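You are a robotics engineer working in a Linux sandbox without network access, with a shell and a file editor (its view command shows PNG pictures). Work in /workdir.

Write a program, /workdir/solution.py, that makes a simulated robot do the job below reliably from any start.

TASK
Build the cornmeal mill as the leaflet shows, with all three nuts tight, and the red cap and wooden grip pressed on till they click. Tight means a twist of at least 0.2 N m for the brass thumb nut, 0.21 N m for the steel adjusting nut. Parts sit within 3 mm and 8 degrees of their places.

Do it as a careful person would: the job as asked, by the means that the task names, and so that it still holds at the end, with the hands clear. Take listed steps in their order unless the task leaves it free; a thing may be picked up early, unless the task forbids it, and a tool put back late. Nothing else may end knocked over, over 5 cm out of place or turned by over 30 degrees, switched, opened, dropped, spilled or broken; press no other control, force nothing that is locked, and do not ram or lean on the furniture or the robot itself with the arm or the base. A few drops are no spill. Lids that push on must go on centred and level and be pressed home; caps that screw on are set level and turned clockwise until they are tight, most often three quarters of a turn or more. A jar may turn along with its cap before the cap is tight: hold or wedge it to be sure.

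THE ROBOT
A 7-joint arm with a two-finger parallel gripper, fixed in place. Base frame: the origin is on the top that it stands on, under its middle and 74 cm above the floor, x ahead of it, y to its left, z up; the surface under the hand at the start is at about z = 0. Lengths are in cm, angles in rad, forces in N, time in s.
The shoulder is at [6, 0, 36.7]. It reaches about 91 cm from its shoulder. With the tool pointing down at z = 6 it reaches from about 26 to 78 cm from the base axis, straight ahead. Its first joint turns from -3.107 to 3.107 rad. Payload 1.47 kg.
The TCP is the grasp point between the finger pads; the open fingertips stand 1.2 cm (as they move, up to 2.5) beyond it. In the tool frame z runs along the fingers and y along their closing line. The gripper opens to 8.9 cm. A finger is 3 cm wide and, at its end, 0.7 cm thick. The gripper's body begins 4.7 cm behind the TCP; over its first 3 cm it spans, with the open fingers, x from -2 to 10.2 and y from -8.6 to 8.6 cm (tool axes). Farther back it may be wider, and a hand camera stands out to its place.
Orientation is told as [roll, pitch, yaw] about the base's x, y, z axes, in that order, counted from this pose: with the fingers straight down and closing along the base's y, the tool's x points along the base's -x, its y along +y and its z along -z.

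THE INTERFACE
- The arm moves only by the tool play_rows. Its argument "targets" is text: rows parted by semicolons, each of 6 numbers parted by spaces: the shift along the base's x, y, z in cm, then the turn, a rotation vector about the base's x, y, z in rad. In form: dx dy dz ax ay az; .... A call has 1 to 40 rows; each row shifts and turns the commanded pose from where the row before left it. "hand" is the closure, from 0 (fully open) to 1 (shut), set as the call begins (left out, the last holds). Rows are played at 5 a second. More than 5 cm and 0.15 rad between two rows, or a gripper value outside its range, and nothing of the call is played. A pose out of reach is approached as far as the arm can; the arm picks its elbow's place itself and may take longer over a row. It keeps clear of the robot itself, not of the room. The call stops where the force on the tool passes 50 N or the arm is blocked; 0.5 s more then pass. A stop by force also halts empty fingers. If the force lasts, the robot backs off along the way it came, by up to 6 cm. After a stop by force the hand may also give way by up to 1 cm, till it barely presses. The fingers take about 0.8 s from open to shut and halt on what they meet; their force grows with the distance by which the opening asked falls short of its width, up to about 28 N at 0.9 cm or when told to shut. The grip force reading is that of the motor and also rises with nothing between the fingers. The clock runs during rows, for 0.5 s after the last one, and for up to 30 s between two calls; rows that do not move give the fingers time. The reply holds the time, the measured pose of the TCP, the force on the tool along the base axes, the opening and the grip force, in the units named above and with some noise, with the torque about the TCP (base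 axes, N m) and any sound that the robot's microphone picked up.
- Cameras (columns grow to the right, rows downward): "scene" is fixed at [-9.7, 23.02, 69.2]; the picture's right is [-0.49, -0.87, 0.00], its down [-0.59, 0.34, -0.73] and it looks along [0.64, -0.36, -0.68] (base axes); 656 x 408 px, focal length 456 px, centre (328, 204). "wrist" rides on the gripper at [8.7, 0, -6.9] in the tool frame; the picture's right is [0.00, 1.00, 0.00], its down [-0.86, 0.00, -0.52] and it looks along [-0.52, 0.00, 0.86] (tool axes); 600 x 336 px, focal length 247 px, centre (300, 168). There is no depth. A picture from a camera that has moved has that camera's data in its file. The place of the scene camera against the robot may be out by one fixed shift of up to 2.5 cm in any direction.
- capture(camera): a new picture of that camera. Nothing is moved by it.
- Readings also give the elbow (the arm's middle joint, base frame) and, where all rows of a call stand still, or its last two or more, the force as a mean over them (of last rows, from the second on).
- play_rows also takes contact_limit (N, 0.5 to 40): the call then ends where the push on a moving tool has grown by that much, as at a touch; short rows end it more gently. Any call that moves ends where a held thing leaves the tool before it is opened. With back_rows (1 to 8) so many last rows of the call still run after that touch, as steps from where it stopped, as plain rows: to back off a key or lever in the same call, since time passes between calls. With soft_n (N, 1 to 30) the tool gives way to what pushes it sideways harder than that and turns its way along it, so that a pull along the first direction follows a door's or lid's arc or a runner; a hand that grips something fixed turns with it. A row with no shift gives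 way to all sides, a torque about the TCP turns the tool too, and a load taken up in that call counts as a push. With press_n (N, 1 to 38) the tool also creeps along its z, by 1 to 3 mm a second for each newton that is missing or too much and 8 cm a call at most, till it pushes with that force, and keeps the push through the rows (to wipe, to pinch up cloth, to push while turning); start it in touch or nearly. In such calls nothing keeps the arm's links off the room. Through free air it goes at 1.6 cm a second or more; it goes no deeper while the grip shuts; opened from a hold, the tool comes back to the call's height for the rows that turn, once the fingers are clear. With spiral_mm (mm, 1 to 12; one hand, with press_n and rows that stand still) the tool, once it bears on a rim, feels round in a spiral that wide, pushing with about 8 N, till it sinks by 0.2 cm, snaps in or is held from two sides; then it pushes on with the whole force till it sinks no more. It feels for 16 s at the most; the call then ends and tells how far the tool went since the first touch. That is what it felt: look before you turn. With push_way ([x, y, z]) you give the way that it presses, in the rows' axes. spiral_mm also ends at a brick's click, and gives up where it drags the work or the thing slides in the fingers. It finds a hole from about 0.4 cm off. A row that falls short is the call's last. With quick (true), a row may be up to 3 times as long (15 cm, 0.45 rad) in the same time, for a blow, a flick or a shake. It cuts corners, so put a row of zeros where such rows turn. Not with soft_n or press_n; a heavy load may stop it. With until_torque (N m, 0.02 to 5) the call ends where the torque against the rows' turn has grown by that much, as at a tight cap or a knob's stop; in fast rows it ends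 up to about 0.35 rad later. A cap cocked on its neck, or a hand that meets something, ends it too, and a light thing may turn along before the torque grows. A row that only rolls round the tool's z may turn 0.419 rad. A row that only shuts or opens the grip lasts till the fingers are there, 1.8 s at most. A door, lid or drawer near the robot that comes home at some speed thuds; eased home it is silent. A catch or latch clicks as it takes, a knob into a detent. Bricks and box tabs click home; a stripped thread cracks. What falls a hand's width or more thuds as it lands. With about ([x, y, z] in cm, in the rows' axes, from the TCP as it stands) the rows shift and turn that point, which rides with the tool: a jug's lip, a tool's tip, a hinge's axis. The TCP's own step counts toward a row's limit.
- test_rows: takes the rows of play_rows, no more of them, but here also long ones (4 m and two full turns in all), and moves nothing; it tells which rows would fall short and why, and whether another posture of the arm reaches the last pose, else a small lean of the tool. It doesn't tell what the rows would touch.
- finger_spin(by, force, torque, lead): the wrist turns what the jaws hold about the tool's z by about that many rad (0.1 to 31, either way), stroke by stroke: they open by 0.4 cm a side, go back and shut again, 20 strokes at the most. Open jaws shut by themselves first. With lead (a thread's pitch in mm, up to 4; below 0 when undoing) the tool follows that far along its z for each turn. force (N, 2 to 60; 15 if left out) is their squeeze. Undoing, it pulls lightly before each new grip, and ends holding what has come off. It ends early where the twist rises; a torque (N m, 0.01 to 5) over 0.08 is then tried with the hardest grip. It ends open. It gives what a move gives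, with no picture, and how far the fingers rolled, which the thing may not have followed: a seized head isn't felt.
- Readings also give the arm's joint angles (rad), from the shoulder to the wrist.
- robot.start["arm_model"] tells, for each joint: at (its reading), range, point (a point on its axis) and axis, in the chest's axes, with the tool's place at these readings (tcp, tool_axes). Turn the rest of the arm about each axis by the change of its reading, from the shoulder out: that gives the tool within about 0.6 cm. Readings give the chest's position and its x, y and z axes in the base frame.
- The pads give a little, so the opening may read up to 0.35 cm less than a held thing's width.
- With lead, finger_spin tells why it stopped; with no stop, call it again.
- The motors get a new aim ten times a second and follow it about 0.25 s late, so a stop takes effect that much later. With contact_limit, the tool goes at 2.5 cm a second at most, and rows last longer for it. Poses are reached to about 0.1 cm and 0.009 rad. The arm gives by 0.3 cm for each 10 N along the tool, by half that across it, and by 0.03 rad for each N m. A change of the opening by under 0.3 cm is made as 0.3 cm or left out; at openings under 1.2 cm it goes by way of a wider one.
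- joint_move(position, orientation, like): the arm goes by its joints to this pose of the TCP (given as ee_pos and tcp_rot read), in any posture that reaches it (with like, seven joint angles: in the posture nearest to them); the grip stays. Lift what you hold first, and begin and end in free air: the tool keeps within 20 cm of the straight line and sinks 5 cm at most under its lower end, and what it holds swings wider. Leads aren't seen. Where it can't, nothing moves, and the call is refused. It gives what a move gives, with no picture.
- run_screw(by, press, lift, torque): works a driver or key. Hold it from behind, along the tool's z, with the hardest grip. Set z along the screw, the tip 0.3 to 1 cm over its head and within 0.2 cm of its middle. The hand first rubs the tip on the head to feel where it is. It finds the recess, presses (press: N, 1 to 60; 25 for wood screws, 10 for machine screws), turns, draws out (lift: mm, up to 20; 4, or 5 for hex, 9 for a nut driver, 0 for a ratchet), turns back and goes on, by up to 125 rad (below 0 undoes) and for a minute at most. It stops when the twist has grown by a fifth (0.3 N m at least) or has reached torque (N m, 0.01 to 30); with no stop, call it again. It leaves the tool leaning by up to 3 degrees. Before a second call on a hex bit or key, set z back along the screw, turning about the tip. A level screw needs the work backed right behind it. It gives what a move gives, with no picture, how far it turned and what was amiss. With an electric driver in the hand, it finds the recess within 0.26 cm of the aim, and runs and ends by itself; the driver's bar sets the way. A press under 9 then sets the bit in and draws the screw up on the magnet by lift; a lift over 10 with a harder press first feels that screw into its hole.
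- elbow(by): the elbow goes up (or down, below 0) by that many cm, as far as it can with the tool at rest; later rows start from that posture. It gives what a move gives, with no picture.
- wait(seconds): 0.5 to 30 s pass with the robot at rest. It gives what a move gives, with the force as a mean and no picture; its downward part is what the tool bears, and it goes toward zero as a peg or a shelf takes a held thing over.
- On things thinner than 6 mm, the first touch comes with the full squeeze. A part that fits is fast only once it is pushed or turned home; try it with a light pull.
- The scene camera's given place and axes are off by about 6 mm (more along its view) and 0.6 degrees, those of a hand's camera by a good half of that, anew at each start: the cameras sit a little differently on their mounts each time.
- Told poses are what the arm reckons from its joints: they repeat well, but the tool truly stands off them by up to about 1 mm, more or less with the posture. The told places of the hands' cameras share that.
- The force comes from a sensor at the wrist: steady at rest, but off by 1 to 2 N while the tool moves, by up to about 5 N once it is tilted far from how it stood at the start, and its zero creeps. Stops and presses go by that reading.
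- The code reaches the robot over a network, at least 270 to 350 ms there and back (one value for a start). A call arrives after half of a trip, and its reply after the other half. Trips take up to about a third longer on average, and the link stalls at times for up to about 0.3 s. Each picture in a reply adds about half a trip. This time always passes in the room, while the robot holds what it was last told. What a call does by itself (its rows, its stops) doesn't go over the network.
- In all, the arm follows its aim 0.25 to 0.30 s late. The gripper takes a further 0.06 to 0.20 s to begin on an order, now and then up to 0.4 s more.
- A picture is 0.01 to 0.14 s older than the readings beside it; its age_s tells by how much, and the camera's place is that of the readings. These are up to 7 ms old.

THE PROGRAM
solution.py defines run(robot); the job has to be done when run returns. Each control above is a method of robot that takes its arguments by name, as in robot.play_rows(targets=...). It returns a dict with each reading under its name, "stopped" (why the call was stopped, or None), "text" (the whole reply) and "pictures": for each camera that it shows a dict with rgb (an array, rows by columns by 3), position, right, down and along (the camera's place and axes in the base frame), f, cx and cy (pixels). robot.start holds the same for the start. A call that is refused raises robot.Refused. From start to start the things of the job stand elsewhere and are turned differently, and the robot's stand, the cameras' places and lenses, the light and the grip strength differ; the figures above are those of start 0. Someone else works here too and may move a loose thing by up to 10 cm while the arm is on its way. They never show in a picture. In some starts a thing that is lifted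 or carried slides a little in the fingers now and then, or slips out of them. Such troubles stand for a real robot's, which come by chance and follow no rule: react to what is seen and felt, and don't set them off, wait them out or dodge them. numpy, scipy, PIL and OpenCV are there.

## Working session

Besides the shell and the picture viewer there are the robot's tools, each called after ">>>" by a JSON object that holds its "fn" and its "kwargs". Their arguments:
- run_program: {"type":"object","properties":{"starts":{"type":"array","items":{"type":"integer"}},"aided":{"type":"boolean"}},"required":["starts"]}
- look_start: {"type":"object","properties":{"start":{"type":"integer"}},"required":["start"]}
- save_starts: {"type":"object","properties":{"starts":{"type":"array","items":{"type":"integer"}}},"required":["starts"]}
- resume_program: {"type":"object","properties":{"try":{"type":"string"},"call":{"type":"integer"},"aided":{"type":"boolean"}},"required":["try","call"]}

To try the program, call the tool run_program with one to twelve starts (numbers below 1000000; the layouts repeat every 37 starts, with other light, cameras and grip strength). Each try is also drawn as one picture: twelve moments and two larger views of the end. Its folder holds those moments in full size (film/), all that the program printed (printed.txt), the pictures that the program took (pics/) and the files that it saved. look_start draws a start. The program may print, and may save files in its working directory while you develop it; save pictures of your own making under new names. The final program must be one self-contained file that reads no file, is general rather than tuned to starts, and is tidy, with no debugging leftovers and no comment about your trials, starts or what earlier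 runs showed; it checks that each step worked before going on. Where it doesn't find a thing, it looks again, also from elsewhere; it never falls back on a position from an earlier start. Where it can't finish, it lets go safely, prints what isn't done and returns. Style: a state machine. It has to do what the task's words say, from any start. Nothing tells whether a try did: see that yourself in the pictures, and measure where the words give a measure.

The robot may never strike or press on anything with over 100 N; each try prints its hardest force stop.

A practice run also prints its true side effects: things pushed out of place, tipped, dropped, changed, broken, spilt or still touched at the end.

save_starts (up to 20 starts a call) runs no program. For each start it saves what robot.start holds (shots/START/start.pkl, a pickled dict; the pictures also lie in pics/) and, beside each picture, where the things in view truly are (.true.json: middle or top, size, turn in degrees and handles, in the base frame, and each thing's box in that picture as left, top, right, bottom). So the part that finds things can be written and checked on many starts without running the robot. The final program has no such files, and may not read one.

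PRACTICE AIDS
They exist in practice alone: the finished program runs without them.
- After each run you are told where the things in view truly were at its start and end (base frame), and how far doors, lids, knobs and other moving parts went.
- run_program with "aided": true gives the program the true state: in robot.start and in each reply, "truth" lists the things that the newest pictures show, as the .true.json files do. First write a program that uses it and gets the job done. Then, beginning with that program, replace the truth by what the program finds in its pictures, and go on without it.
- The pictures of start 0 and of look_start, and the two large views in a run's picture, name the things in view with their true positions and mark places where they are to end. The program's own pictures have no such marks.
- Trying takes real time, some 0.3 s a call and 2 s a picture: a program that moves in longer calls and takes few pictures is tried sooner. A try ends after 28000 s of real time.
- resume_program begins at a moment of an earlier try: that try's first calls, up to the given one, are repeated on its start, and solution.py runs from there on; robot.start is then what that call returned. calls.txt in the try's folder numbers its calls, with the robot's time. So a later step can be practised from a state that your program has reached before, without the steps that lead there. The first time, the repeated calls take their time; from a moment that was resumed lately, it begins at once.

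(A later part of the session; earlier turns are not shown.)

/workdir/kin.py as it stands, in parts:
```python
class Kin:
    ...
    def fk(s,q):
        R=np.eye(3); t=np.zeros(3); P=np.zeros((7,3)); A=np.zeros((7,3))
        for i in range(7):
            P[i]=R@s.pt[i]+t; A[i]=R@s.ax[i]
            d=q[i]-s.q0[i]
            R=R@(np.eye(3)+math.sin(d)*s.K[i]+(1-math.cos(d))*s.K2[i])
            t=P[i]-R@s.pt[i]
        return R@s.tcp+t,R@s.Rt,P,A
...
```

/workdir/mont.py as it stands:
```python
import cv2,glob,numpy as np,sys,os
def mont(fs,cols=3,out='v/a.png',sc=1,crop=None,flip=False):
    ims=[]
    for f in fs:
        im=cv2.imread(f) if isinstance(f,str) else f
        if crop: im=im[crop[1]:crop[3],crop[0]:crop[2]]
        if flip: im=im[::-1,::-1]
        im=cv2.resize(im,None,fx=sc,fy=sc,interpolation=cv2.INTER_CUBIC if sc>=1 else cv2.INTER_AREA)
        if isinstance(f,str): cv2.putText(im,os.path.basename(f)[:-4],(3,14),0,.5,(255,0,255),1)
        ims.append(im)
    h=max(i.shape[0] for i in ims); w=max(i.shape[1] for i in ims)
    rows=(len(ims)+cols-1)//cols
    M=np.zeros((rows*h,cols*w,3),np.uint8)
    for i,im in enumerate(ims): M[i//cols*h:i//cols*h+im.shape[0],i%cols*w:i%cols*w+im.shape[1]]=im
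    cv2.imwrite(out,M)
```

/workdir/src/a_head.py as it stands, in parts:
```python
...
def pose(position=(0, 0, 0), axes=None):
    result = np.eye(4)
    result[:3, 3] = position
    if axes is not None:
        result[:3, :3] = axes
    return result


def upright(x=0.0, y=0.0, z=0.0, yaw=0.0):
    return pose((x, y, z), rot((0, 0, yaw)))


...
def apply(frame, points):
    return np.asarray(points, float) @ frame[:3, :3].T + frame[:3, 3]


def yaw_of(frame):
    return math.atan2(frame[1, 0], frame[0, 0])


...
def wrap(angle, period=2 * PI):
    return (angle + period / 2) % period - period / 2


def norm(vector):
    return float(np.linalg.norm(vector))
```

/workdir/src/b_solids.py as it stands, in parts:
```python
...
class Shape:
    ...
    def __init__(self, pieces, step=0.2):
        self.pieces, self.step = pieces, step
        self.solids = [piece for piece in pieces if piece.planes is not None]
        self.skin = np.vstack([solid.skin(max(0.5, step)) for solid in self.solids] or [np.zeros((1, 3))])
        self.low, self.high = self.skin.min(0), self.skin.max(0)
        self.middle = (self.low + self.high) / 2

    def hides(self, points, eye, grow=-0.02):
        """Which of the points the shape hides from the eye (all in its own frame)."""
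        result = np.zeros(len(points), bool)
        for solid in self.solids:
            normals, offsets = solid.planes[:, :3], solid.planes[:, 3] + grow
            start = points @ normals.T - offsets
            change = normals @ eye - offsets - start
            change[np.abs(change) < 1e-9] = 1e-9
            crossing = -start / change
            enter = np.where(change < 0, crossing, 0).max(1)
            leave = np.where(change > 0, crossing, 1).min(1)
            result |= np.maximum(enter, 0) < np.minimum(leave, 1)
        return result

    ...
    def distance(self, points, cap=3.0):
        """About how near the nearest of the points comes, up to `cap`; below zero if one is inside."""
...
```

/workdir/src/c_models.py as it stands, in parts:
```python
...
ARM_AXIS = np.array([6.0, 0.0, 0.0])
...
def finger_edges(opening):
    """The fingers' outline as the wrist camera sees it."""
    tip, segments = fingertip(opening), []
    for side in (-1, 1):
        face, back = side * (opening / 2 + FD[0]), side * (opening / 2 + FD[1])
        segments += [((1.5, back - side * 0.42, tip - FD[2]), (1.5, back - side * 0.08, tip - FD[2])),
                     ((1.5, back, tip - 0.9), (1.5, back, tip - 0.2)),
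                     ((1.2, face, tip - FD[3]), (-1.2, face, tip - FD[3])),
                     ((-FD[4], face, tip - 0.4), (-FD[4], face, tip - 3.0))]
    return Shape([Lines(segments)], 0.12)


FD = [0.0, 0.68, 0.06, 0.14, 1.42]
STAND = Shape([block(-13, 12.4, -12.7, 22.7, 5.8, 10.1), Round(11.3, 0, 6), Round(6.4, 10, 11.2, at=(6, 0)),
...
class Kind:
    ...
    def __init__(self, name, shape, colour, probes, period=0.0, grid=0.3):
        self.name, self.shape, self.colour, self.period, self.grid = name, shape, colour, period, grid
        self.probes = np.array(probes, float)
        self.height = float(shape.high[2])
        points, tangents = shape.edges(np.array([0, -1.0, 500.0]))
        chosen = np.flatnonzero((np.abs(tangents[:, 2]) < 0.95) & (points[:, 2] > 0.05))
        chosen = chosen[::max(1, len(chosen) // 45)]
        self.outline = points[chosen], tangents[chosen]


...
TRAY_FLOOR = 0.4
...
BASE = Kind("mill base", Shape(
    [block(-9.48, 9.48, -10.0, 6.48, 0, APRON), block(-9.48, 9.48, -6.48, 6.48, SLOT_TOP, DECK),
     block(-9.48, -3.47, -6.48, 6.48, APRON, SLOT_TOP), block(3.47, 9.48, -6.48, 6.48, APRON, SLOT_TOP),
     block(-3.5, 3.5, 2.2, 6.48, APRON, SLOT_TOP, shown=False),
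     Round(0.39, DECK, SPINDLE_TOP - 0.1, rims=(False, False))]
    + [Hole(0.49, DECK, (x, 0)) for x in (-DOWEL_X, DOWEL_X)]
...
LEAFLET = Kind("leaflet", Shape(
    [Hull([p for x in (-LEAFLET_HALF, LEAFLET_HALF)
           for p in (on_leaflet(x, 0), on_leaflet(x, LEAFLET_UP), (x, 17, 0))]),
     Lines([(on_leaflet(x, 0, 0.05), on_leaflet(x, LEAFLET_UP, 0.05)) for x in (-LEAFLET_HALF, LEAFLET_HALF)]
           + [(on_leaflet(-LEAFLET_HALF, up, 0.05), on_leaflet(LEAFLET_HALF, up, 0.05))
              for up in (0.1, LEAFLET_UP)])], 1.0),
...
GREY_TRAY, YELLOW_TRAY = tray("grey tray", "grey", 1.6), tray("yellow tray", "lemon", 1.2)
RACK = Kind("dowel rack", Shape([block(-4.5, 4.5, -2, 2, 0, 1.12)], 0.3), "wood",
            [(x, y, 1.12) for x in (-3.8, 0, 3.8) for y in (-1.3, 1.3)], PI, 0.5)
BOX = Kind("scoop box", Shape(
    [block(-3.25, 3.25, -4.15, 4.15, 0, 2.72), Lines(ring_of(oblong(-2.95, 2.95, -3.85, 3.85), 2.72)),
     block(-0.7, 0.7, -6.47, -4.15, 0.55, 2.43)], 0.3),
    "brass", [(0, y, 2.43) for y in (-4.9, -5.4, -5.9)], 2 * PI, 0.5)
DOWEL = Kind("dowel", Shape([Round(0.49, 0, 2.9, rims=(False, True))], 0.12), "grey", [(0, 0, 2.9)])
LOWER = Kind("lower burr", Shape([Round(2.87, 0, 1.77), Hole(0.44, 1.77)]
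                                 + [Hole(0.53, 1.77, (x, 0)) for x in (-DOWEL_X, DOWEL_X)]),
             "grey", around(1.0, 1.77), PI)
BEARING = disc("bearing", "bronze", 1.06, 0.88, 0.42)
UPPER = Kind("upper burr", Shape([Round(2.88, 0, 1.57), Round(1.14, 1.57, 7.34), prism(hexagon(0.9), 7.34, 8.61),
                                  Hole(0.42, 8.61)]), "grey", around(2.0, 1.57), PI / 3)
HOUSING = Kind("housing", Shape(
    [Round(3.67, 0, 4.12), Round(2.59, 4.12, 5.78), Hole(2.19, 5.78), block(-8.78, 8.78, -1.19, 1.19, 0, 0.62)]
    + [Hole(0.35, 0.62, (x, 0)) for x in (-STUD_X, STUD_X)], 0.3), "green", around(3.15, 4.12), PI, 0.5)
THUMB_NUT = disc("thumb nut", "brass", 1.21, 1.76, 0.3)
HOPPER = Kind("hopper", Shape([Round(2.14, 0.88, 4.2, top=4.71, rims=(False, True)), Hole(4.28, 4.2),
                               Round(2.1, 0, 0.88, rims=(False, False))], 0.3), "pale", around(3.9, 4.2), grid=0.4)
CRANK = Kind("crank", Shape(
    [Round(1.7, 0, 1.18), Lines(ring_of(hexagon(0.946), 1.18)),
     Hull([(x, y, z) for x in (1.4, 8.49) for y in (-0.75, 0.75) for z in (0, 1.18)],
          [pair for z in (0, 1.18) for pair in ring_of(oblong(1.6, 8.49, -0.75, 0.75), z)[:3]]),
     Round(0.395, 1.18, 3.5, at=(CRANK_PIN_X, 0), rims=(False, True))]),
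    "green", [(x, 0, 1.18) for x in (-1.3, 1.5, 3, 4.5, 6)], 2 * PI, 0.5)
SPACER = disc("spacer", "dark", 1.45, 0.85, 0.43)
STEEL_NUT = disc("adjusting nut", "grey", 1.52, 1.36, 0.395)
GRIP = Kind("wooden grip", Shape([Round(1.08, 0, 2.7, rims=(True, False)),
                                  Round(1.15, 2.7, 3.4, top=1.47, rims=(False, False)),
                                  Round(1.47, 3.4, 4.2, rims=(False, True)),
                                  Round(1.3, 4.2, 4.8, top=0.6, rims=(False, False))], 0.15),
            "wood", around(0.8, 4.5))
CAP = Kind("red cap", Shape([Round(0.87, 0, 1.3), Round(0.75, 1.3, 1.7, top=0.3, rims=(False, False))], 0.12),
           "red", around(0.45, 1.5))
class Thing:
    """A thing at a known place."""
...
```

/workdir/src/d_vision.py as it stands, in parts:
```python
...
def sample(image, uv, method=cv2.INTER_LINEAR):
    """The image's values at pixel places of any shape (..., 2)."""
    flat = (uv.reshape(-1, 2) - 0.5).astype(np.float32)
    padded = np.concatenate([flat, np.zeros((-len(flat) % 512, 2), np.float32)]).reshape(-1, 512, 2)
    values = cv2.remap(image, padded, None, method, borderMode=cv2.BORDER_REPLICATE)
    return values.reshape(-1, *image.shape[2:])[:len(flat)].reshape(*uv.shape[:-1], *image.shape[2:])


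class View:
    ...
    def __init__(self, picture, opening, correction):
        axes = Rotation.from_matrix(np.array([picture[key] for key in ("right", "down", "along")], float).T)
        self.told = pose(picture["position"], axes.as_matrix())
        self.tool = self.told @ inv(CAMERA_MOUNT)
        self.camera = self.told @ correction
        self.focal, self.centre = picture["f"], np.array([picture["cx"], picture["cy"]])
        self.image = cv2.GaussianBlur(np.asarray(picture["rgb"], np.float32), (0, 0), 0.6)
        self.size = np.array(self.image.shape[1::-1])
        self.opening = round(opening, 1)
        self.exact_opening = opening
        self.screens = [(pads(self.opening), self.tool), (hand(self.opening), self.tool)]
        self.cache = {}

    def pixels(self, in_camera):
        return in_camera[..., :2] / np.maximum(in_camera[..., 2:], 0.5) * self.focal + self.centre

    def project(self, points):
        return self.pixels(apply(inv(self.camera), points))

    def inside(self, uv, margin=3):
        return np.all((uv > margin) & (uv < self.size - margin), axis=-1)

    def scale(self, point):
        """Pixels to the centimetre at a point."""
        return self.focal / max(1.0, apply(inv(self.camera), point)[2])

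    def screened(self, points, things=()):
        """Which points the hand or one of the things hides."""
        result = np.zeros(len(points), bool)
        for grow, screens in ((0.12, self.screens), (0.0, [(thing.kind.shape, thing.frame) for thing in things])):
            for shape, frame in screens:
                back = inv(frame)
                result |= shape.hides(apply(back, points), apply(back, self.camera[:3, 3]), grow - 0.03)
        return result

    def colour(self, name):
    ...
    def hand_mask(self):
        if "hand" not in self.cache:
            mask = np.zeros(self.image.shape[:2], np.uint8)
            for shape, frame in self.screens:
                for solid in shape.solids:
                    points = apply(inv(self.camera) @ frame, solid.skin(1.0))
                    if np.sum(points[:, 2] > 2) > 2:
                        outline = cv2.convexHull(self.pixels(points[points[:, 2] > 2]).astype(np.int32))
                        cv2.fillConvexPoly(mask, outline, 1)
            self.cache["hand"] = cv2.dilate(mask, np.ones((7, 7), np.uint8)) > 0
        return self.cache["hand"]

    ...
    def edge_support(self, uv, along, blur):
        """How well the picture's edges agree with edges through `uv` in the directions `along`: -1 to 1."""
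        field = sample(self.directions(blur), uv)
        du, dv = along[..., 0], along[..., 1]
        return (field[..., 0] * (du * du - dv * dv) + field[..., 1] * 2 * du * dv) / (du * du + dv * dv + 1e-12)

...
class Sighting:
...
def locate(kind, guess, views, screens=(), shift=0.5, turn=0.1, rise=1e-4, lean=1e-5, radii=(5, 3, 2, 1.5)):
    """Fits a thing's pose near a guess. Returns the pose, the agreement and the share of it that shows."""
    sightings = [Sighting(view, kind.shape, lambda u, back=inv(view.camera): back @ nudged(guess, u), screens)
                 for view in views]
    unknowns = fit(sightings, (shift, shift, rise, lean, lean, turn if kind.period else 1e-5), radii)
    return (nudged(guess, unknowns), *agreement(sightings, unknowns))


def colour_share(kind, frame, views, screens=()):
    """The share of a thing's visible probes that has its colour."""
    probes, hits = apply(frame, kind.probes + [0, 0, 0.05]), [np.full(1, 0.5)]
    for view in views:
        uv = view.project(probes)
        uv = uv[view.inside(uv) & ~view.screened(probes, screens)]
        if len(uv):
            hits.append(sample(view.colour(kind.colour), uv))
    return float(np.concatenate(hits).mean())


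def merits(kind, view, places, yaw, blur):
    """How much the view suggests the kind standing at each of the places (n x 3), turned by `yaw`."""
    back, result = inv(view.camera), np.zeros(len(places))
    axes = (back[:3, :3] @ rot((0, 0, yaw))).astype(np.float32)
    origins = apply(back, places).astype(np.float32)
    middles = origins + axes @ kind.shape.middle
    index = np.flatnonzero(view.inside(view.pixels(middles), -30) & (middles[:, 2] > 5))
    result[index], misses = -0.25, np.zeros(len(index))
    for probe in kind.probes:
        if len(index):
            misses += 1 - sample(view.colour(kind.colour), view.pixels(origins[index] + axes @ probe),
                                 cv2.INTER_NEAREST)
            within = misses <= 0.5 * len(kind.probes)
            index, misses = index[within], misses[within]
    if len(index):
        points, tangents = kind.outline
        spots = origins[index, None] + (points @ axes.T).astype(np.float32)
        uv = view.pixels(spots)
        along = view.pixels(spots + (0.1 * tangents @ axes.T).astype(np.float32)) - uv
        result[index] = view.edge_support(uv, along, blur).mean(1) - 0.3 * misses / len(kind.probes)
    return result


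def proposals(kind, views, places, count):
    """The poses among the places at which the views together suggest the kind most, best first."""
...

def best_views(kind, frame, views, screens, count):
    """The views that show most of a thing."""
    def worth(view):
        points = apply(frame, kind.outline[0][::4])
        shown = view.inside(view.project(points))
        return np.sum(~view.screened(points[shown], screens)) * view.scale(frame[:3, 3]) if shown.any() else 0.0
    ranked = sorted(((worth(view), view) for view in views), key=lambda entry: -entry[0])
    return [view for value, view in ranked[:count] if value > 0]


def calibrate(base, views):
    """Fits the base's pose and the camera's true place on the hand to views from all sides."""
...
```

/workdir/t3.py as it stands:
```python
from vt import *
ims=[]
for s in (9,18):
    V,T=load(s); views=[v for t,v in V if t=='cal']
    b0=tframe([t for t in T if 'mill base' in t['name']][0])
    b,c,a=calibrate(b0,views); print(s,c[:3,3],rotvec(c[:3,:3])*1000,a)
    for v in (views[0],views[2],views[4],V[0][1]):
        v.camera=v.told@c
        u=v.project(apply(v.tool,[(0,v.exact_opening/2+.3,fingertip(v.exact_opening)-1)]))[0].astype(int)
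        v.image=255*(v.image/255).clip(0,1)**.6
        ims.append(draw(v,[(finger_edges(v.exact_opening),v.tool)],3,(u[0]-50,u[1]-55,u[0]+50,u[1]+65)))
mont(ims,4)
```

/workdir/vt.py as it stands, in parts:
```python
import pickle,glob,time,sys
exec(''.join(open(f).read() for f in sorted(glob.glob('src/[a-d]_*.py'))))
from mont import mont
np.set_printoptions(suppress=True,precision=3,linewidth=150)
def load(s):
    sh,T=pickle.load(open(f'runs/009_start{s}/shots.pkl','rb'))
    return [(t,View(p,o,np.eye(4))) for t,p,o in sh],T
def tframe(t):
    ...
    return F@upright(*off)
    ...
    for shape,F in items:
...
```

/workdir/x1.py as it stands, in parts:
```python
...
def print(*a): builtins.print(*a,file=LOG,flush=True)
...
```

View /workdir/v/a.png

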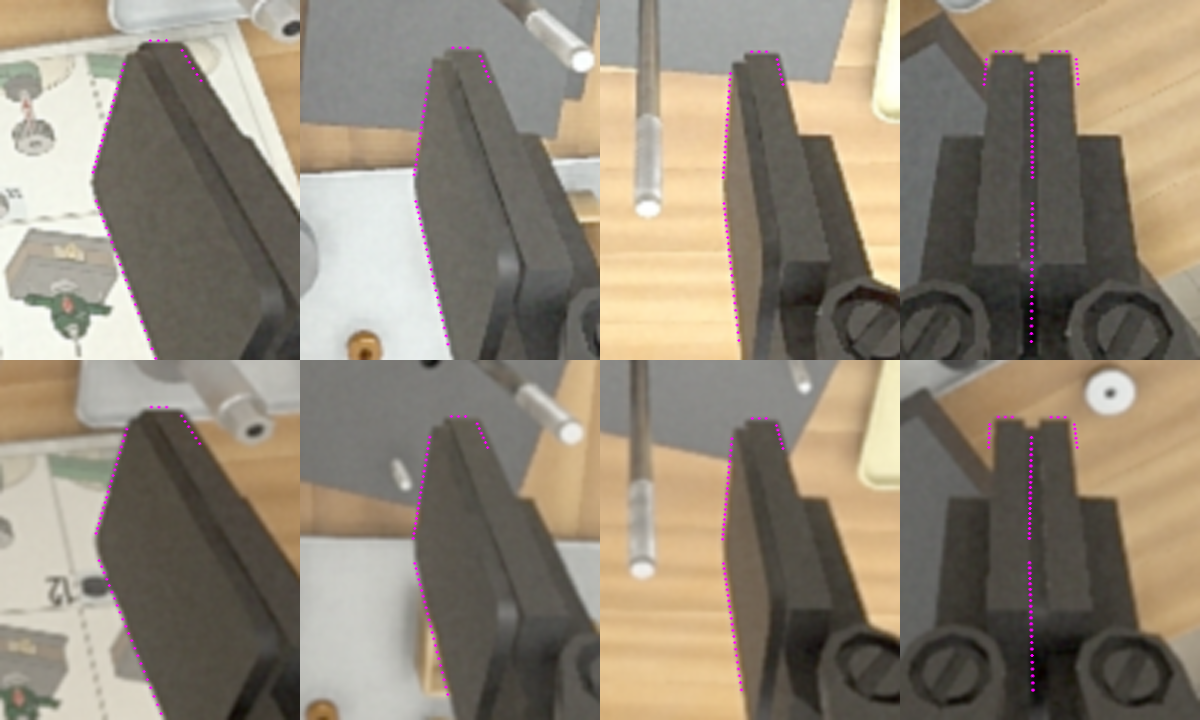

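```bash
cd /workdir && python3 - <<'E'
s=open('src/c_models.py').read()
s=s.replace('''                     ((1.5, back, tip - 0.9), (1.5, back, tip - 0.2)),
''','')
s=s.replace("FD = [0.0, 0.68, 0.06, 0.14, 1.42]","FD = [0.0, 0.68, 0.11, 0.14, 1.42]")
open('src/c_models.py','w').write(s)
E
cat > src/e_world.py <<'E'
# ---------------------------------------------------------------- what stands where

def gap(shape, frame, other, other_frame, cap=3.0):
    """About how far two shapes are apart, up to `cap`."""
    relative = inv(other_frame) @ frame
    apart = norm(apply(relative, shape.middle) - other.middle) - shape.radius - other.radius
    if apart > cap:
        return cap
    near = other.distance(apply(relative, shape.skin), cap)
    return near if near < -0.3 else min(near, shape.distance(apply(inv(relative), other.skin), cap))


class World:
    """The things found so far."""

    def __init__(self):
        self.things = []

    def all(self, *kinds):
        return [thing for thing in self.things if thing.kind in kinds]

    def first(self, kind):
        return next(iter(self.all(kind)), None)

    def screens(self, *but):
        """The things that can hide others."""
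        return [thing for thing in self.things if thing not in but and thing.kind not in TRAYS]

    def floor(self, points):
        """The height of the table, or of a tray's floor, under the points."""
        points = np.atleast_2d(points)
        heights = np.zeros(len(points))
        for thing in self.all(*TRAYS):
            local = apply(inv(thing.frame), np.c_[points[:, :2], heights])
            heights[np.all(np.abs(local[:, :2]) < thing.kind.shape.high[:2], axis=1)] = TRAY_FLOOR
        return heights

    def places(self, grid, near=None, within=None):
        """A grid of places where things can stand: round a point, or all over the arm's reach."""
        centre, radius = (ARM_AXIS, 94.0) if near is None else (near, within)
        steps = np.arange(-radius, radius + 1e-6, grid)
        points = np.stack(np.meshgrid(centre[0] + steps, centre[1] + steps, [0.0]), -1).reshape(-1, 3)
        points = points[(np.linalg.norm(points[:, :2] - centre[:2], axis=1) <= radius) & (points[:, 0] > 0)]
        for thing in self.all(BASE, LEAFLET):
            local, shape = apply(inv(thing.frame), points)[:, :2], thing.kind.shape
            points = points[np.any((local < shape.low[:2]) | (local > shape.high[:2]), axis=1)]
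        points[:, 2] = self.floor(points)
        return points

    def rate(self, kind, guess, views, but=()):
        """Fits a thing near a guess. Returns how sure that is (up to 1) and its pose."""
        screens = self.screens(*but)
        views = best_views(kind, guess, views, screens, 5)
        if not views:
            return 0.0, guess
        radii = (8, 6, 4, 3, 2) if kind.grid > 0.6 else (4, 3, 2, 1.5)
        frame, agreed, share = locate(kind, guess, views, screens, shift=2 * kind.grid, turn=0.2, radii=radii)
        colour = colour_share(kind, frame, views, screens)
        return agreed * min(1.0, 0.3 + share) * (0.35 + 0.65 * colour), frame

    def search(self, kinds, views, near=None, within=None):
        """Adds those of the kinds (one entry for each thing wanted) that the views show; returns the new things."""
        rated = []
        for kind in dict.fromkeys(kinds):
            places = self.places(kind.grid, near, within)
            if kind in (BASE, LEAFLET, *TRAYS):
                places[:, 2] = 0
            rated += [(*self.rate(kind, guess, views), kind)
                      for guess in proposals(kind, views, places, 3 + kinds.count(kind))]
        wanted, found = list(kinds), []
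        for sureness, frame, kind in sorted(rated, key=lambda entry: -entry[0]):
            free = kind in TRAYS and all(norm(frame[:3, 3] - other.position) > 22 for other in self.all(*TRAYS))
            free = free or kind not in TRAYS and all(
                gap(kind.shape, frame, other.kind.shape, other.frame) > -0.15 for other in self.screens())
            DEBUG.append((kind.name, round(sureness, 2), frame[:2, 3].round(1).tolist(), round(math.degrees(yaw_of(frame))), free and kind in wanted))
            if sureness > SURE and kind in wanted and free:
                wanted.remove(kind)
                found.append(Thing(kind, frame))
                self.things.append(found[-1])
        return found


DEBUG = []
SURE = 0.3
TRAYS = (GREY_TRAY, YELLOW_TRAY)
PARTS = [BOX, LOWER, BEARING, UPPER, HOUSING, THUMB_NUT, THUMB_NUT, HOPPER, CRANK, SPACER, STEEL_NUT, GRIP, CAP]


E
sed -i 's/\[a-d\]_/[a-e]_/' vt.py
python3 - <<'E'
s=open('/workdir/src/b_solids.py').read()
s=s.replace("        self.middle = (self.low + self.high) / 2\n","        self.middle, self.radius = (self.low + self.high) / 2, norm(self.high - self.low) / 2\n")
open('/workdir/src/b_solids.py','w').write(s)
E
cat >> vt.py <<'E'
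NAMES={'cornmeal mill base':BASE,'meal scoop box':BOX,'steel dowel':DOWEL,'lower grinding burr':LOWER,'bronze bearing':BEARING,'upper grinding burr':UPPER,'green burr housing':HOUSING,'cream hopper':HOPPER,'green crank':CRANK,'black spacer':SPACER,'brass thumb nut':THUMB_NUT,'steel adjusting nut':STEEL_NUT,'red spindle cap':CAP,'wooden crank grip':GRIP,'mill leaflet':LEAFLET,'speckled enamel tray':GREY_TRAY,'pale yellow enamel tray':YELLOW_TRAY}
def err(kind,F,T):
    c=[tframe(t) for t in T if NAMES.get(t['name']) is kind]
    if kind is LEAFLET: c=[f@upright(0,-9.65) for f in c]
    if kind is RACK:
        d=[tframe(t)[:3,3] for t in T if 'dowel' in t['name']]; c=[upright(*(d[0]+d[1])/2,math.atan2(*(d[1]-d[0])[1::-1]))]
    if not c: return 99,0
    G=min(c,key=lambda G:norm(G[:2,3]-F[:2,3]))
    return round(norm(G[:2,3]-F[:2,3]),2), round(math.degrees(wrap(yaw_of(F)-yaw_of(G),kind.period))) if kind.period else 0
E
cat > t4.py <<'E'
from vt import *
for s in map(int,sys.argv[1:]):
    V,T=load(s); W=World(); t0=time.time(); DEBUG.clear()
    base=W.search([BASE],[v for t,v in V if t=='over'])[0]
    base.frame,c,a=calibrate(base.frame,[v for t,v in V if t=='cal'])
    views=[v for t,v in V]
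    for v in views: v.camera=v.told@c
    t1=time.time()
    W.search([LEAFLET],views,base.position,40); W.search(list(TRAYS),views); t2=time.time()
    W.search(PARTS+[RACK],[v for t,v in V if t!='cal'])
    print('==',s,round(t1-t0,1),round(t2-t1,1),round(time.time()-t2,1))
    for k in dict.fromkeys([BASE,LEAFLET,*TRAYS,RACK]+PARTS):
        print('  ',k.name,[err(k,t.frame,T) for t in W.all(k)],[d[1] for d in DEBUG if d[0]==k.name])
E
(python3 t4.py 1 4 > /tmp/o1 &  python3 t4.py 9 14 18 > /tmp/o2; wait); cat /tmp/o1 /tmp/o2
```

```text
== 1 5.3 17.1 98.6
   mill base [(0.09, 0)] [0.77, 0.68, 0.26, 0.07]
   leaflet [(99, 0)] [0.68, 0.2, 0.06, 0.06]
   grey tray [(99, 0)] [0.69, 0.47, 0.35, 0.21]
   yellow tray [(99, 0)] [0.82, 0.47, 0.46, 0.16]
   dowel rack [(0.1, 0)] [0.77, 0.42, 0.26, 0.2]
   scoop box [(0.11, 0)] [0.7, 0.22, 0.2, 0.19]
   lower burr [(0.1, -1)] [0.8, 0.61, 0.6, 0.58]
   bearing [(0.09, 0)] [0.74, 0.64, 0.63, 0.53]
   upper burr [(0.15, -3)] [0.66, 0.31, 0.27, 0.18]
   housing [(0.12, 0)] [0.8, 0.53, 0.53, 0.5]
   thumb nut [(0.1, 0), (0.08, 0)] [0.7, 0.61, 0.44, 0.1, 0.0]
   hopper [(0.11, 0)] [0.77, 0.2, 0.0, 0.0]
   crank [(0.04, 0)] [0.66, 0.31, 0.21, 0.2]
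   spacer [(0.08, 0)] [0.73, 0.48, 0.41, 0.35]
   adjusting nut [(0.1, 0)] [0.69, 0.56, 0.47, 0.35]
   wooden grip [(0.08, 0)] [0.79, 0.42, 0.28, 0.0]
   red cap [(0.08, 0)] [0.66, 0.01]
== 4 5.3 12.5 127.1
   mill base [(0.13, 0)] [0.72, 0.2, 0.16, 0.15]
   leaflet [] [0.0, 0.0, 0.0, 0.0]
   grey tray [] [0.0, 0.0, 0.0, 0.0]
   yellow tray [] [0.0, 0.0, 0.0, 0.0]
   dowel rack [] [0.0, 0.0, 0.0, 0.0]
   scoop box [] [0.0, 0.0, 0.0, 0.0]
   lower burr [] [0.0, 0.0, 0.0, 0.0]
   bearing [] [0.0, 0.0, 0.0, 0.0]
   upper burr [] [0.0, 0.0, 0.0, 0.0]
   housing [] [0.0, 0.0, 0.0, 0.0]
   thumb nut [] [0.0, 0.0, 0.0, 0.0, 0.0]
   hopper [] [0.0, 0.0, 0.0, 0.0]
   crank [] [0.0, 0.0, 0.0, 0.0]
   spacer [] [0.0, 0.0, 0.0, 0.0]
   adjusting nut [] [0.0, 0.0, 0.0, 0.0]
   wooden grip [] [0.0, 0.0, 0.0, 0.0]
   red cap [] [0.0, 0.0, 0.0]
== 9 4.7 19.5 105.1
   mill base [(0.07, 0)] [0.73, 0.19, 0.11, 0.11]
   leaflet [(0.67, 0)] [0.69, 0.31, 0.2, 0.11]
   grey tray [(0.39, 0)] [0.71, 0.57, 0.47, 0.17]
   yellow tray [(0.13, 0)] [0.73, 0.51, 0.39, 0.37]
   dowel rack [(0.07, 0)] [0.78, 0.42, 0.34, 0.25]
   scoop box [(0.08, 0)] [0.53, 0.26, 0.18, 0.18]
   lower burr [(0.06, 0)] [0.83, 0.64, 0.61, 0.58]
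   bearing [(0.08, 0)] [0.84, 0.61, 0.47, 0.0]
   upper burr [(0.07, 2)] [0.72, 0.36, 0.25, 0.07]
   housing [(0.1, 0)] [0.79, 0.59, 0.5, 0.49]
   thumb nut [(0.04, 0), (0.08, 0)] [0.76, 0.72, 0.28, 0.18, 0.0]
   hopper [(0.09, 0)] [0.74, 0.18, 0.0, 0.0]
   crank [(0.09, 0)] [0.78, 0.25, 0.24, 0.12]
   spacer [(0.05, 0)] [0.75, 0.39, 0.29, 0.22]
   adjusting nut [(0.06, 0)] [0.71, 0.68, 0.41, 0.34]
   wooden grip [(0.07, 0)] [0.77, 0.19, 0.05, 0.0]
   red cap [(0.07, 0)] [0.77, 0.05, 0.0, 0.0]
== 14 6.3 20.4 126.7
   mill base [(0.12, 1)] [0.74, 0.3, 0.09, 0.02]
   leaflet [] [0.0, 0.0, 0.0, 0.0]
   grey tray [] [0.0, 0.0, 0.0, 0.0]
   yellow tray [] [0.0, 0.0, 0.0, 0.0]
   dowel rack [] [0.0, 0.0, 0.0, 0.0]
   scoop box [] [0.0, 0.0, 0.0, 0.0]
   lower burr [] [0.0, 0.0, 0.0, 0.0]
   bearing [] [0.0, 0.0, 0.0, 0.0]
   upper burr [] [0.0, 0.0, 0.0, 0.0]
   housing [] [0.0, 0.0, 0.0, 0.0]
   thumb nut [] [0.0, 0.0, 0.0, 0.0, 0.0]
   hopper [] [0.0, 0.0, 0.0, 0.0]
   crank [] [0.0, 0.0, 0.0, 0.0]
   spacer [] [0.0, 0.0, 0.0, 0.0]
   adjusting nut [] [0.0, 0.0, 0.0, 0.0]
   wooden grip [] [0.0, 0.0, 0.0, 0.0]
   red cap [] [0.0, 0.0, 0.0, 0.0]
== 18 6.9 15.5 78.0
   mill base [(0.02, 0)] [0.72, 0.5, 0.28, 0.17]
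   leaflet [] [0.0, 0.0, 0.0, 0.0]
   grey tray [] [0.0, 0.0, 0.0, 0.0]
   yellow tray [] [0.0, 0.0, 0.0, 0.0]
   dowel rack [] [0.0, 0.0, 0.0, 0.0]
   scoop box [] [0.0, 0.0, 0.0, 0.0]
   lower burr [] [0.0, 0.0, 0.0, 0.0]
   bearing [] [0.0, 0.0, 0.0, 0.0]
   upper burr [] [0.0, 0.0, 0.0, 0.0]
   housing [] [0.0, 0.0, 0.0, 0.0]
   thumb nut [] [0.0, 0.0, 0.0, 0.0, 0.0]
   hopper [] [0.0, 0.0, 0.0, 0.0]
   crank [] [0.0, 0.0, 0.0, 0.0]
   spacer [] [0.0, 0.0, 0.0, 0.0]
   adjusting nut [] [0.0, 0.0, 0.0, 0.0]
   wooden grip [] [0.0, 0.0, 0.0, 0.0]
   red cap [] [0.0, 0.0, 0.0, 0.0]
```

```bash
cd /workdir && sed -i 's/result |= np.maximum(enter, 0) < np.minimum(leave, 1)/result |= np.maximum(enter, 0) < np.minimum(leave, 0.88)/' src/b_solids.py && nproc && python3 -c "
import numpy, cv2; print(numpy.__version__, cv2.__version__, cv2.getNumThreads())" && env | grep -i thread; python3 -m cProfile -s tottime t4.py 4 2>&1 | head -42
```

```text
2
2.3.5 4.12.0 2
== 4 5.8 12.6 80.6
   mill base [(0.13, 0)] [0.72, 0.2, 0.16, 0.15]
   leaflet [(0.69, -1)] [0.73, 0.4, 0.2, 0.17]
   grey tray [(0.37, 0)] [0.72, 0.34, 0.32, 0.32]
   yellow tray [(0.26, 0)] [0.83, 0.41, 0.24, 0.18]
   dowel rack [(0.05, 0)] [0.76, 0.48, 0.38, 0.36]
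   scoop box [(0.03, 0)] [0.72, 0.21, 0.19, 0.18]
   lower burr [(0.05, -1)] [0.82, 0.6, 0.59, 0.55]
   bearing [(0.07, 0)] [0.76, 0.66, 0.62, 0.56]
   upper burr [(0.01, 0)] [0.63, 0.35, 0.19, 0.1]
   housing [(0.14, 0)] [0.77, 0.56, 0.51, 0.48]
   thumb nut [(0.08, 0), (0.1, 0)] [0.71, 0.7, 0.32, 0.17, 0.0]
   hopper [(0.12, 0)] [0.74, 0.17, 0.0, 0.0]
   crank [(0.14, 0)] [0.74, 0.33, 0.29, 0.22]
   spacer [(0.06, 0)] [0.78, 0.47, 0.39, 0.2]
   adjusting nut [(0.09, 0)] [0.71, 0.56, 0.54, 0.39]
   wooden grip [(0.05, 0)] [0.78, 0.39, 0.13, 0.0]
   red cap [(0.09, 0)] [0.63, 0.09]
         3146185 function calls (3131542 primitive calls) in 99.578 seconds

   Ordered by: internal time

   ncalls  tottime  percall  cumtime  percall filename:lineno(function)
    56484   40.260    0.001   40.260    0.001 <string>:417(pixels)
     3196   20.095    0.006   91.649    0.029 <string>:582(merits)
    44224    9.861    0.000    9.861    0.000 {remap}
     3363    9.632    0.003   21.667    0.006 <string>:475(edge_support)
   102544    4.395    0.000    4.395    0.000 {method 'reduce' of 'numpy.ufunc' objects}
    29018    3.706    0.000    3.713    0.000 <string>:44(apply)
    44224    2.706    0.000   13.860    0.000 <string>:393(sample)
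    59789    1.237    0.000    1.237    0.000 {method 'astype' of 'numpy.ndarray' objects}
     7030    1.185    0.000    2.019    0.000 <string>:184(hides)
     5004    0.774    0.000    2.674    0.001 <string>:423(inside)
      499    0.576    0.001    0.576    0.001 {method 'argsort' of 'numpy.ndarray' objects}
       17    0.472    0.028   92.971    5.469 <string>:605(proposals)
    17969    0.234    0.000    0.643    0.000 <string>:66(line_samples)
       17    0.223    0.013    0.998    0.059 <string>:685(places)
    38053    0.189    0.000    0.312    0.000 <string>:439(colour)
    11194    0.188    0.000    0.188    0.000 {Rodrigues}
     6646    0.166    0.000    0.210    0.000 _index_tricks_impl.py:344(__getitem__)
   210478    0.151    0.000    0.151    0.000 {method 'reshape' of 'numpy.ndarray' objects}
    86264    0.148    0.000    0.148    0.000 {built-in method numpy.zeros}
```

```bash
cd /workdir && python3 - <<'E'
s=open('src/d_vision.py').read()
a=s.index('def merits('); b=s.index('def best_views')
s=s[:a]+'''def merits(kind, view, places, yaws):
    """How much the view suggests the kind standing at each of the places (n x 3), for each of the yaws."""
    result = np.zeros((len(yaws), len(places)), np.float32)
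    middles = apply(inv(view.camera), places + kind.shape.middle * UP)
    seen = np.flatnonzero(view.inside(view.pixels(middles), -30) & (middles[:, 2] > 5))
    places, blur = places.astype(np.float32), 1.0 if kind.grid < 0.35 else 2.0 if kind.grid < 0.9 else 3.5
    result[:, seen] = -0.25
    for row, yaw in zip(result, yaws):
        axes, index, spots = rot((0, 0, yaw)), seen, places[seen]
        misses, support = np.zeros((2, len(seen)), np.float32)
        for count, probe in enumerate(kind.probes @ axes.T, 1):
            if len(index):
                misses += 1 - sample(view.colour(kind.colour), view.project(spots, probe), cv2.INTER_NEAREST)
            if len(index) and count > 0.5 * len(kind.probes):
                keep = np.flatnonzero(misses <= 0.5 * len(kind.probes))
                index, spots, misses, support = index[keep], spots[keep], misses[keep], support[keep]
        for count, (point, tangent) in enumerate(zip(*(part @ axes.T for part in kind.outline)), 1):
            if len(index):
                uv = view.project(spots, point)
                support += view.edge_support(uv, view.project(spots, point + 0.1 * tangent) - uv, blur)
            if len(index) and count % 8 == 0:
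                keep = np.flatnonzero(support > 0.1 * count)
                index, spots, misses, support = index[keep], spots[keep], misses[keep], support[keep]
        row[index] = support / len(kind.outline[0]) - 0.3 * misses / len(kind.probes)
    return result


def proposals(kind, views, places, count):
    """The poses among the places at which the views together suggest the kind most, best first."""
    reach = np.linalg.norm(kind.outline[0][:, :2], axis=1).max()
    turns = 1 if kind.period < 1.1 else int(kind.period * reach / (1.6 * kind.grid)) + 1
    yaws = np.arange(turns) * kind.period / turns
    most, total, votes = np.zeros((3, turns, len(places)), np.float32)
    for view in views:
        merit = merits(kind, view, places, yaws)
        most, total, votes = np.maximum(most, merit), total + merit, votes + (merit != 0)
    merit = (most + total / (1 + votes)).ravel()
    hopeful, best = np.flatnonzero(merit > 0.15), []
    for k in hopeful[np.argsort(-merit[hopeful])[:60 * count]]:
        yaw, place = yaws[k // len(places)], places[k % len(places)]
        if len(best) < count and all(norm(place - frame[:3, 3]) > 3 * kind.grid + 0.3
                                     or abs(wrap(yaw - yaw_of(frame), kind.period or 1)) > 0.4 for frame in best):
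            best.append(upright(*place, yaw))
    return best


'''+s[b:]
s=s.replace('''    def project(self, points):
        return self.pixels(apply(inv(self.camera), points))
''','''    def project(self, points, shift=(0, 0, 0)):
        """The pixels of points (n x 3) that are shifted by `shift`; those behind the camera come out mirrored."""
        matrix = self.lens @ self.back[:3]
        matrix[:, 3] += matrix[:, :3] @ shift
        return cv2.perspectiveTransform(points[None], matrix)[0]

    def shows(self, points, screens=()):
        """Which of the points are in the picture and not hidden."""
        shown = self.inside(self.project(points)) & (apply(self.back, points)[:, 2] > 2)
        shown[shown] = ~self.screened(points[shown], screens)
        return shown
''')
s=s.replace('''        self.camera = self.told @ correction
        self.focal, self.centre = picture["f"], np.array([picture["cx"], picture["cy"]])
''','''        self.focal, self.centre = picture["f"], np.array([picture["cx"], picture["cy"]])
        self.lens = np.array([[self.focal, 0, picture["cx"]], [0, self.focal, picture["cy"]], [0, 0, 1.0]])
        self.correct(correction)
''')
s=s.replace('''    def pixels(self, in_camera):''','''    def correct(self, correction):
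        """Takes the camera to stand off its told place by `correction`."""
        self.camera = self.told @ correction
        self.back = inv(self.camera)

    def pixels(self, in_camera):''')
s=s.replace("apply(inv(self.camera), point)","apply(self.back, point)").replace("apply(inv(self.camera) @ frame","apply(self.back @ frame")
s=s.replace("lambda u, back=inv(view.camera): back","lambda u, back=view.back: back").replace("apply(inv(view.camera), places","apply(view.back, places")
s=s.replace('''        uv = view.project(probes)
        uv = uv[view.inside(uv) & ~view.screened(probes, screens)]
''','''        uv = view.project(probes)[view.shows(probes, screens)]
''')
s=s.replace('''    def worth(view):
        points = apply(frame, kind.outline[0][::4])
        shown = view.inside(view.project(points))
        return np.sum(~view.screened(points[shown], screens)) * view.scale(frame[:3, 3]) if shown.any() else 0.0
    ranked = sorted(((worth(view), view) for view in views), key=lambda entry: -entry[0])
''','''    points = apply(frame, kind.outline[0][:12])
    ranked = sorted(((view.shows(points, screens).sum() * view.scale(frame[:3, 3]), view) for view in views),
                    key=lambda entry: -entry[0])
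''')
s=s.replace('''        result = np.zeros(len(points), bool)
        for grow, screens in''','''        result = np.zeros(len(points), bool)
        if not len(points):
            return result
        for grow, screens in''')
open('src/d_vision.py','w').write(s)
s=open('src/c_models.py').read()
s=s.replace("        chosen = chosen[::max(1, len(chosen) // 45)]\n","        chosen = chosen[(np.arange(min(40, len(chosen))) * 0.618 % 1 * len(chosen)).astype(int)]\n")
open('src/c_models.py','w').write(s)
s=open('src/b_solids.py').read()
s=s.replace('''        result = np.zeros(len(points), bool)
        for solid in self.solids:
''','''        result = np.zeros(len(points), bool)
        rays = points - eye
        share = np.clip(rays @ (self.middle - eye) / (np.sum(rays * rays, 1) + 1e-9), 0, 1)
        if np.all(np.linalg.norm(eye + share[:, None] * rays - self.middle, axis=1) > self.radius + 0.2):
            return result
        for solid in self.solids:
''')
open('src/b_solids.py','w').write(s)
E
sed -i 's/v.camera=v.told@c/v.correct(c)/' t4.py t3.py; sed -i "s/for k in dict.fromkeys(\[BASE,LEAFLET,\*TRAYS,RACK\]+PARTS):/print(' | '.join('%s %s %s'%(k.name[:9],' '.join('%.2f,%d'%err(k,t.frame,T) for t in W.all(k)),[d[1] for d in DEBUG if d[0]==k.name][:2+(k is THUMB_NUT)]) for k in dict.fromkeys([BASE,LEAFLET,*TRAYS,RACK]+PARTS)))/; /print('  ',k.name/d" t4.py
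export OMP_NUM_THREADS=1 OPENBLAS_NUM_THREADS=1; (python3 -m cProfile -s tottime t4.py 14 | head -18 > /tmp/o1 &  python3 t4.py 18 1 > /tmp/o2; wait); cat /tmp/o1 /tmp/o2
```

```text
== 14 2.3 7.7 11.3
mill base 0.12,1 [0.74, 0.21] | leaflet 99.00,0 [0.65, 0.6] | grey tray 99.00,0 [0.67, 0.41] | yellow tr 99.00,0 [0.82, 0.46] | dowel rac 0.11,0 [0.77, 0.48] | scoop box 0.08,0 [0.78, 0.19] | lower bur 0.13,0 [0.79, 0.58] | bearing 0.08,0 [0.79, 0.53] | upper bur 0.14,-2 [0.71, 0.28] | housing 0.09,0 [0.81, 0.52] | thumb nut 0.15,0 0.10,0 [0.6, 0.58, 0.42] | hopper 0.09,0 [0.83, 0.55] | crank 0.16,0 [0.7, 0.25] | spacer 0.16,0 [0.73, 0.41] | adjusting 0.16,0 [0.71, 0.66] | wooden gr 0.08,0 [0.84, 0.33] | red cap 0.08,0 [0.81, -0.01]
         5919345 function calls (5904681 primitive calls) in 21.925 seconds

   Ordered by: internal time

   ncalls  tottime  percall  cumtime  percall filename:lineno(function)
   160626    3.681    0.000    3.681    0.000 {remap}
      118    3.231    0.027   15.529    0.132 <string>:602(merits)
   277510    2.067    0.000    2.067    0.000 {perspectiveTransform}
   119593    1.915    0.000    6.213    0.000 <string>:496(edge_support)
   102627    1.674    0.000    1.674    0.000 {method 'reduce' of 'numpy.ufunc' objects}
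   277510    1.265    0.000    3.331    0.000 <string>:430(project)
   160626    1.234    0.000    5.565    0.000 <string>:397(sample)
     7498    1.153    0.000    2.063    0.000 <string>:184(hides)
       17    0.357    0.021   15.921    0.937 <string>:629(proposals)
    27205    0.313    0.000    0.319    0.000 <string>:44(apply)
     9000    0.268    0.000    0.268    0.000 <string>:427(pixels)
== 18 2.4 6.3 10.2
mill base 0.02,0 [0.72, 0.5] | leaflet 0.66,-1 [0.69, 0.51] | grey tray 0.32,1 [0.69, 0.48] | yellow tr 0.01,0 [0.83, 0.43] | dowel rac 0.10,0 [0.78, 0.49] | scoop box 0.14,1 [0.75, 0.23] | lower bur 0.08,0 [0.81, 0.61] | bearing 0.07,0 [0.82, 0.63] | upper bur 0.14,0 [0.69, 0.32] | housing 0.09,0 [0.81, 0.54] | thumb nut 0.08,0 0.02,0 [0.75, 0.71, 0.41] | hopper 0.09,0 [0.85, 0.17] | crank 0.09,0 [0.71, 0.31] | spacer 0.08,0 [0.71, 0.48] | adjusting 0.11,0 [0.78, 0.61] | wooden gr 0.07,0 [0.82, 0.43] | red cap 0.10,0 [0.76, 0.02]
== 1 2.2 5.8 9.6
mill base 0.09,0 [0.77, 0.15] | leaflet 99.00,0 [0.68, 0.27] | grey tray 99.00,0 [0.72, 0.46] | yellow tr 99.00,0 [0.83, 0.46] | dowel rac 0.10,0 [0.77, 0.42] | scoop box 0.11,0 [0.7, 0.21] | lower bur 0.10,-1 [0.8, 0.6] | bearing 0.09,0 [0.74, 0.64] | upper bur 0.15,-3 [0.66, 0.31] | housing 0.12,0 [0.8, 0.53] | thumb nut 0.10,0 0.08,0 [0.7, 0.65, 0.43] | hopper 0.11,0 [0.77, 0.25] | crank 0.04,0 [0.66, 0.24] | spacer 0.08,0 [0.73, 0.48] | adjusting 0.10,0 [0.69, 0.59] | wooden gr 0.08,0 [0.79, 0.28] | red cap 0.08,0 [0.66, 0.01]
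```

```bash
cd /workdir
python3 - <<'E'
import pickle,numpy as np,json,glob
np.set_printoptions(suppress=True,precision=2,linewidth=150)
st=pickle.load(open('shots/4/start.pkl','rb'))
print({k:(v if k not in('pictures','text','arm_model') else '..') for k,v in st.items()})
exec(open('kin.py').read(),globals().update(dict(math=__import__('math'),Rot=__import__('scipy.spatial.transform',fromlist=['Rotation']).Rotation)) or globals())
k=Kin(st); print(k.lim.T)
p,R,P,A=k.fk(np.array([0,0,0,1.57,0,0,0])); print(p,R); print(np.c_[P,A])
from vt import *
for s in sorted(map(int,__import__('os').listdir('shots'))):
    T={}
    for f in glob.glob(f'shots/{s}/pics/*.true.json'):
        d=json.load(open(f)); d=d if isinstance(d,list) else d.get('things',d)
        for t in d: T[(t['name'],tuple(t['centre']))]=t
    T=list(T.values()); b=[t for t in T if 'mill base' in t['name']]; l=[t for t in T if 'leaflet' in t['name']]
    print(s,len(T),b[0]['centre'][:2],b[0]['yaw'],[(x['centre'][:2],x['yaw']) for x in l],[n for n in NAMES if not any(t['name']==n for t in T) and 'tray' not in n])
E
```

```text
{'stopped': None, 'text': '..', 'time_s': 0.0, 'ee_pos': [18.09, 34.8, 26.54], 'tcp_rot': [0.0, 0.0, -0.002], 'wrist_force': [0.0, 0.0, 0.0], 'moment': [0.0, 0.0, 0.0], 'opening': 8.89, 'finger_force': 0.0, 'joint angles': [1.119, -0.26, 0.115, 2.498, 0.038, 0.902, -1.934], 'elbow': [4.41, -2.01, 66.39], 'chest position': [0.01, -0.0, 36.7], 'chest axes': [[1.0, -0.0004, 0.0], [0.0004, 1.0, 0.0], [0.0, 0.0, 1.0]], 'pictures': '..', 'arm_model': '..'}
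[[-3.05 -2.02 -3.05 -0.05 -3.05 -1.66 -3.05]
 [ 3.05  2.06  3.05  3.16  3.05  3.11  3.05]]
[70.18  0.   81.4 ] [[-0.  0.  1.]
 [ 0. -1.  0.]
 [ 1.  0.  0.]]
[[ 6.01  0.   36.7   0.    0.    1.  ]
 [ 6.01  0.   36.7  -0.    1.    0.  ]
 [ 6.02  0.   66.01  0.    0.    1.  ]
 [11.26  0.   66.01  0.    1.   -0.  ]
 [45.51 -0.   73.78  1.    0.    0.  ]
 [45.51 -0.   73.78 -0.    1.   -0.  ]
 [55.2   0.01 81.39  1.    0.    0.  ]]
0 16 [55.3, -7.3] -55.0 [] ['mill leaflet']
1 16 [43.0, 29.7] 2.0 [] ['mill leaflet']
2 16 [48.4, 28.0] 101.0 [] ['mill leaflet']
4 16 [50.5, 31.0] -113.0 [] ['mill leaflet']
5 15 [48.4, 34.5] 0.0 [] ['mill leaflet']
6 16 [54.7, -6.6] -44.0 [] ['mill leaflet']
7 16 [58.0, -10.9] -39.0 [] ['mill leaflet']
8 16 [49.7, 29.0] 6.0 [] ['mill leaflet']
9 16 [50.6, 31.7] -8.0 [] ['mill leaflet']
11 16 [49.7, 30.2] 14.0 [] ['mill leaflet']
12 16 [56.2, -7.1] -35.0 [] ['mill leaflet']
13 16 [49.0, -8.1] 27.0 [] ['mill leaflet']
14 16 [54.6, -8.0] -124.0 [] ['mill leaflet']
15 16 [57.1, -6.7] -155.0 [] ['mill leaflet']
16 16 [48.9, 30.5] 75.0 [] ['mill leaflet']
17 16 [48.1, -0.6] -153.0 [] ['mill leaflet']
18 15 [45.4, 34.2] 166.0 [] ['mill leaflet']
19 16 [49.4, 28.0] 1.0 [] ['mill leaflet']
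```

```bash
cd /workdir && python3 - <<'E'
from vt import *
ims=[]
for s in (14,18):
    V,T=load(s)
    for t,v in V[:4]: ims.append(v.image[:,:,::-1].clip(0,255).astype(np.uint8))
    print([(t['name'],t['centre'],t['yaw']) for t in T if 'leaf' in t['name'] or 'base' in t['name']])
mont(ims,4,sc=.6)
E
grep -h -i "leaflet\|tray" runs/009_start*/printed.txt | head; ls runs/009_start14/film
```

```text
[('cornmeal mill base', [54.6, -8.0, 10.3], -124.0)]
[('cornmeal mill base', [45.4, 34.2, 10.3], 166.0), ('mill leaflet', [45.0, 59.8, 13.3], 0.0)]
00_0s.png
01_5s.png
02_11s.png
03_17s.png
04_26s.png
05_31s.png
06_45s.png
07_52s.png
08_57s.png
09_65s.png
10_72s.png
11_73s.png
```

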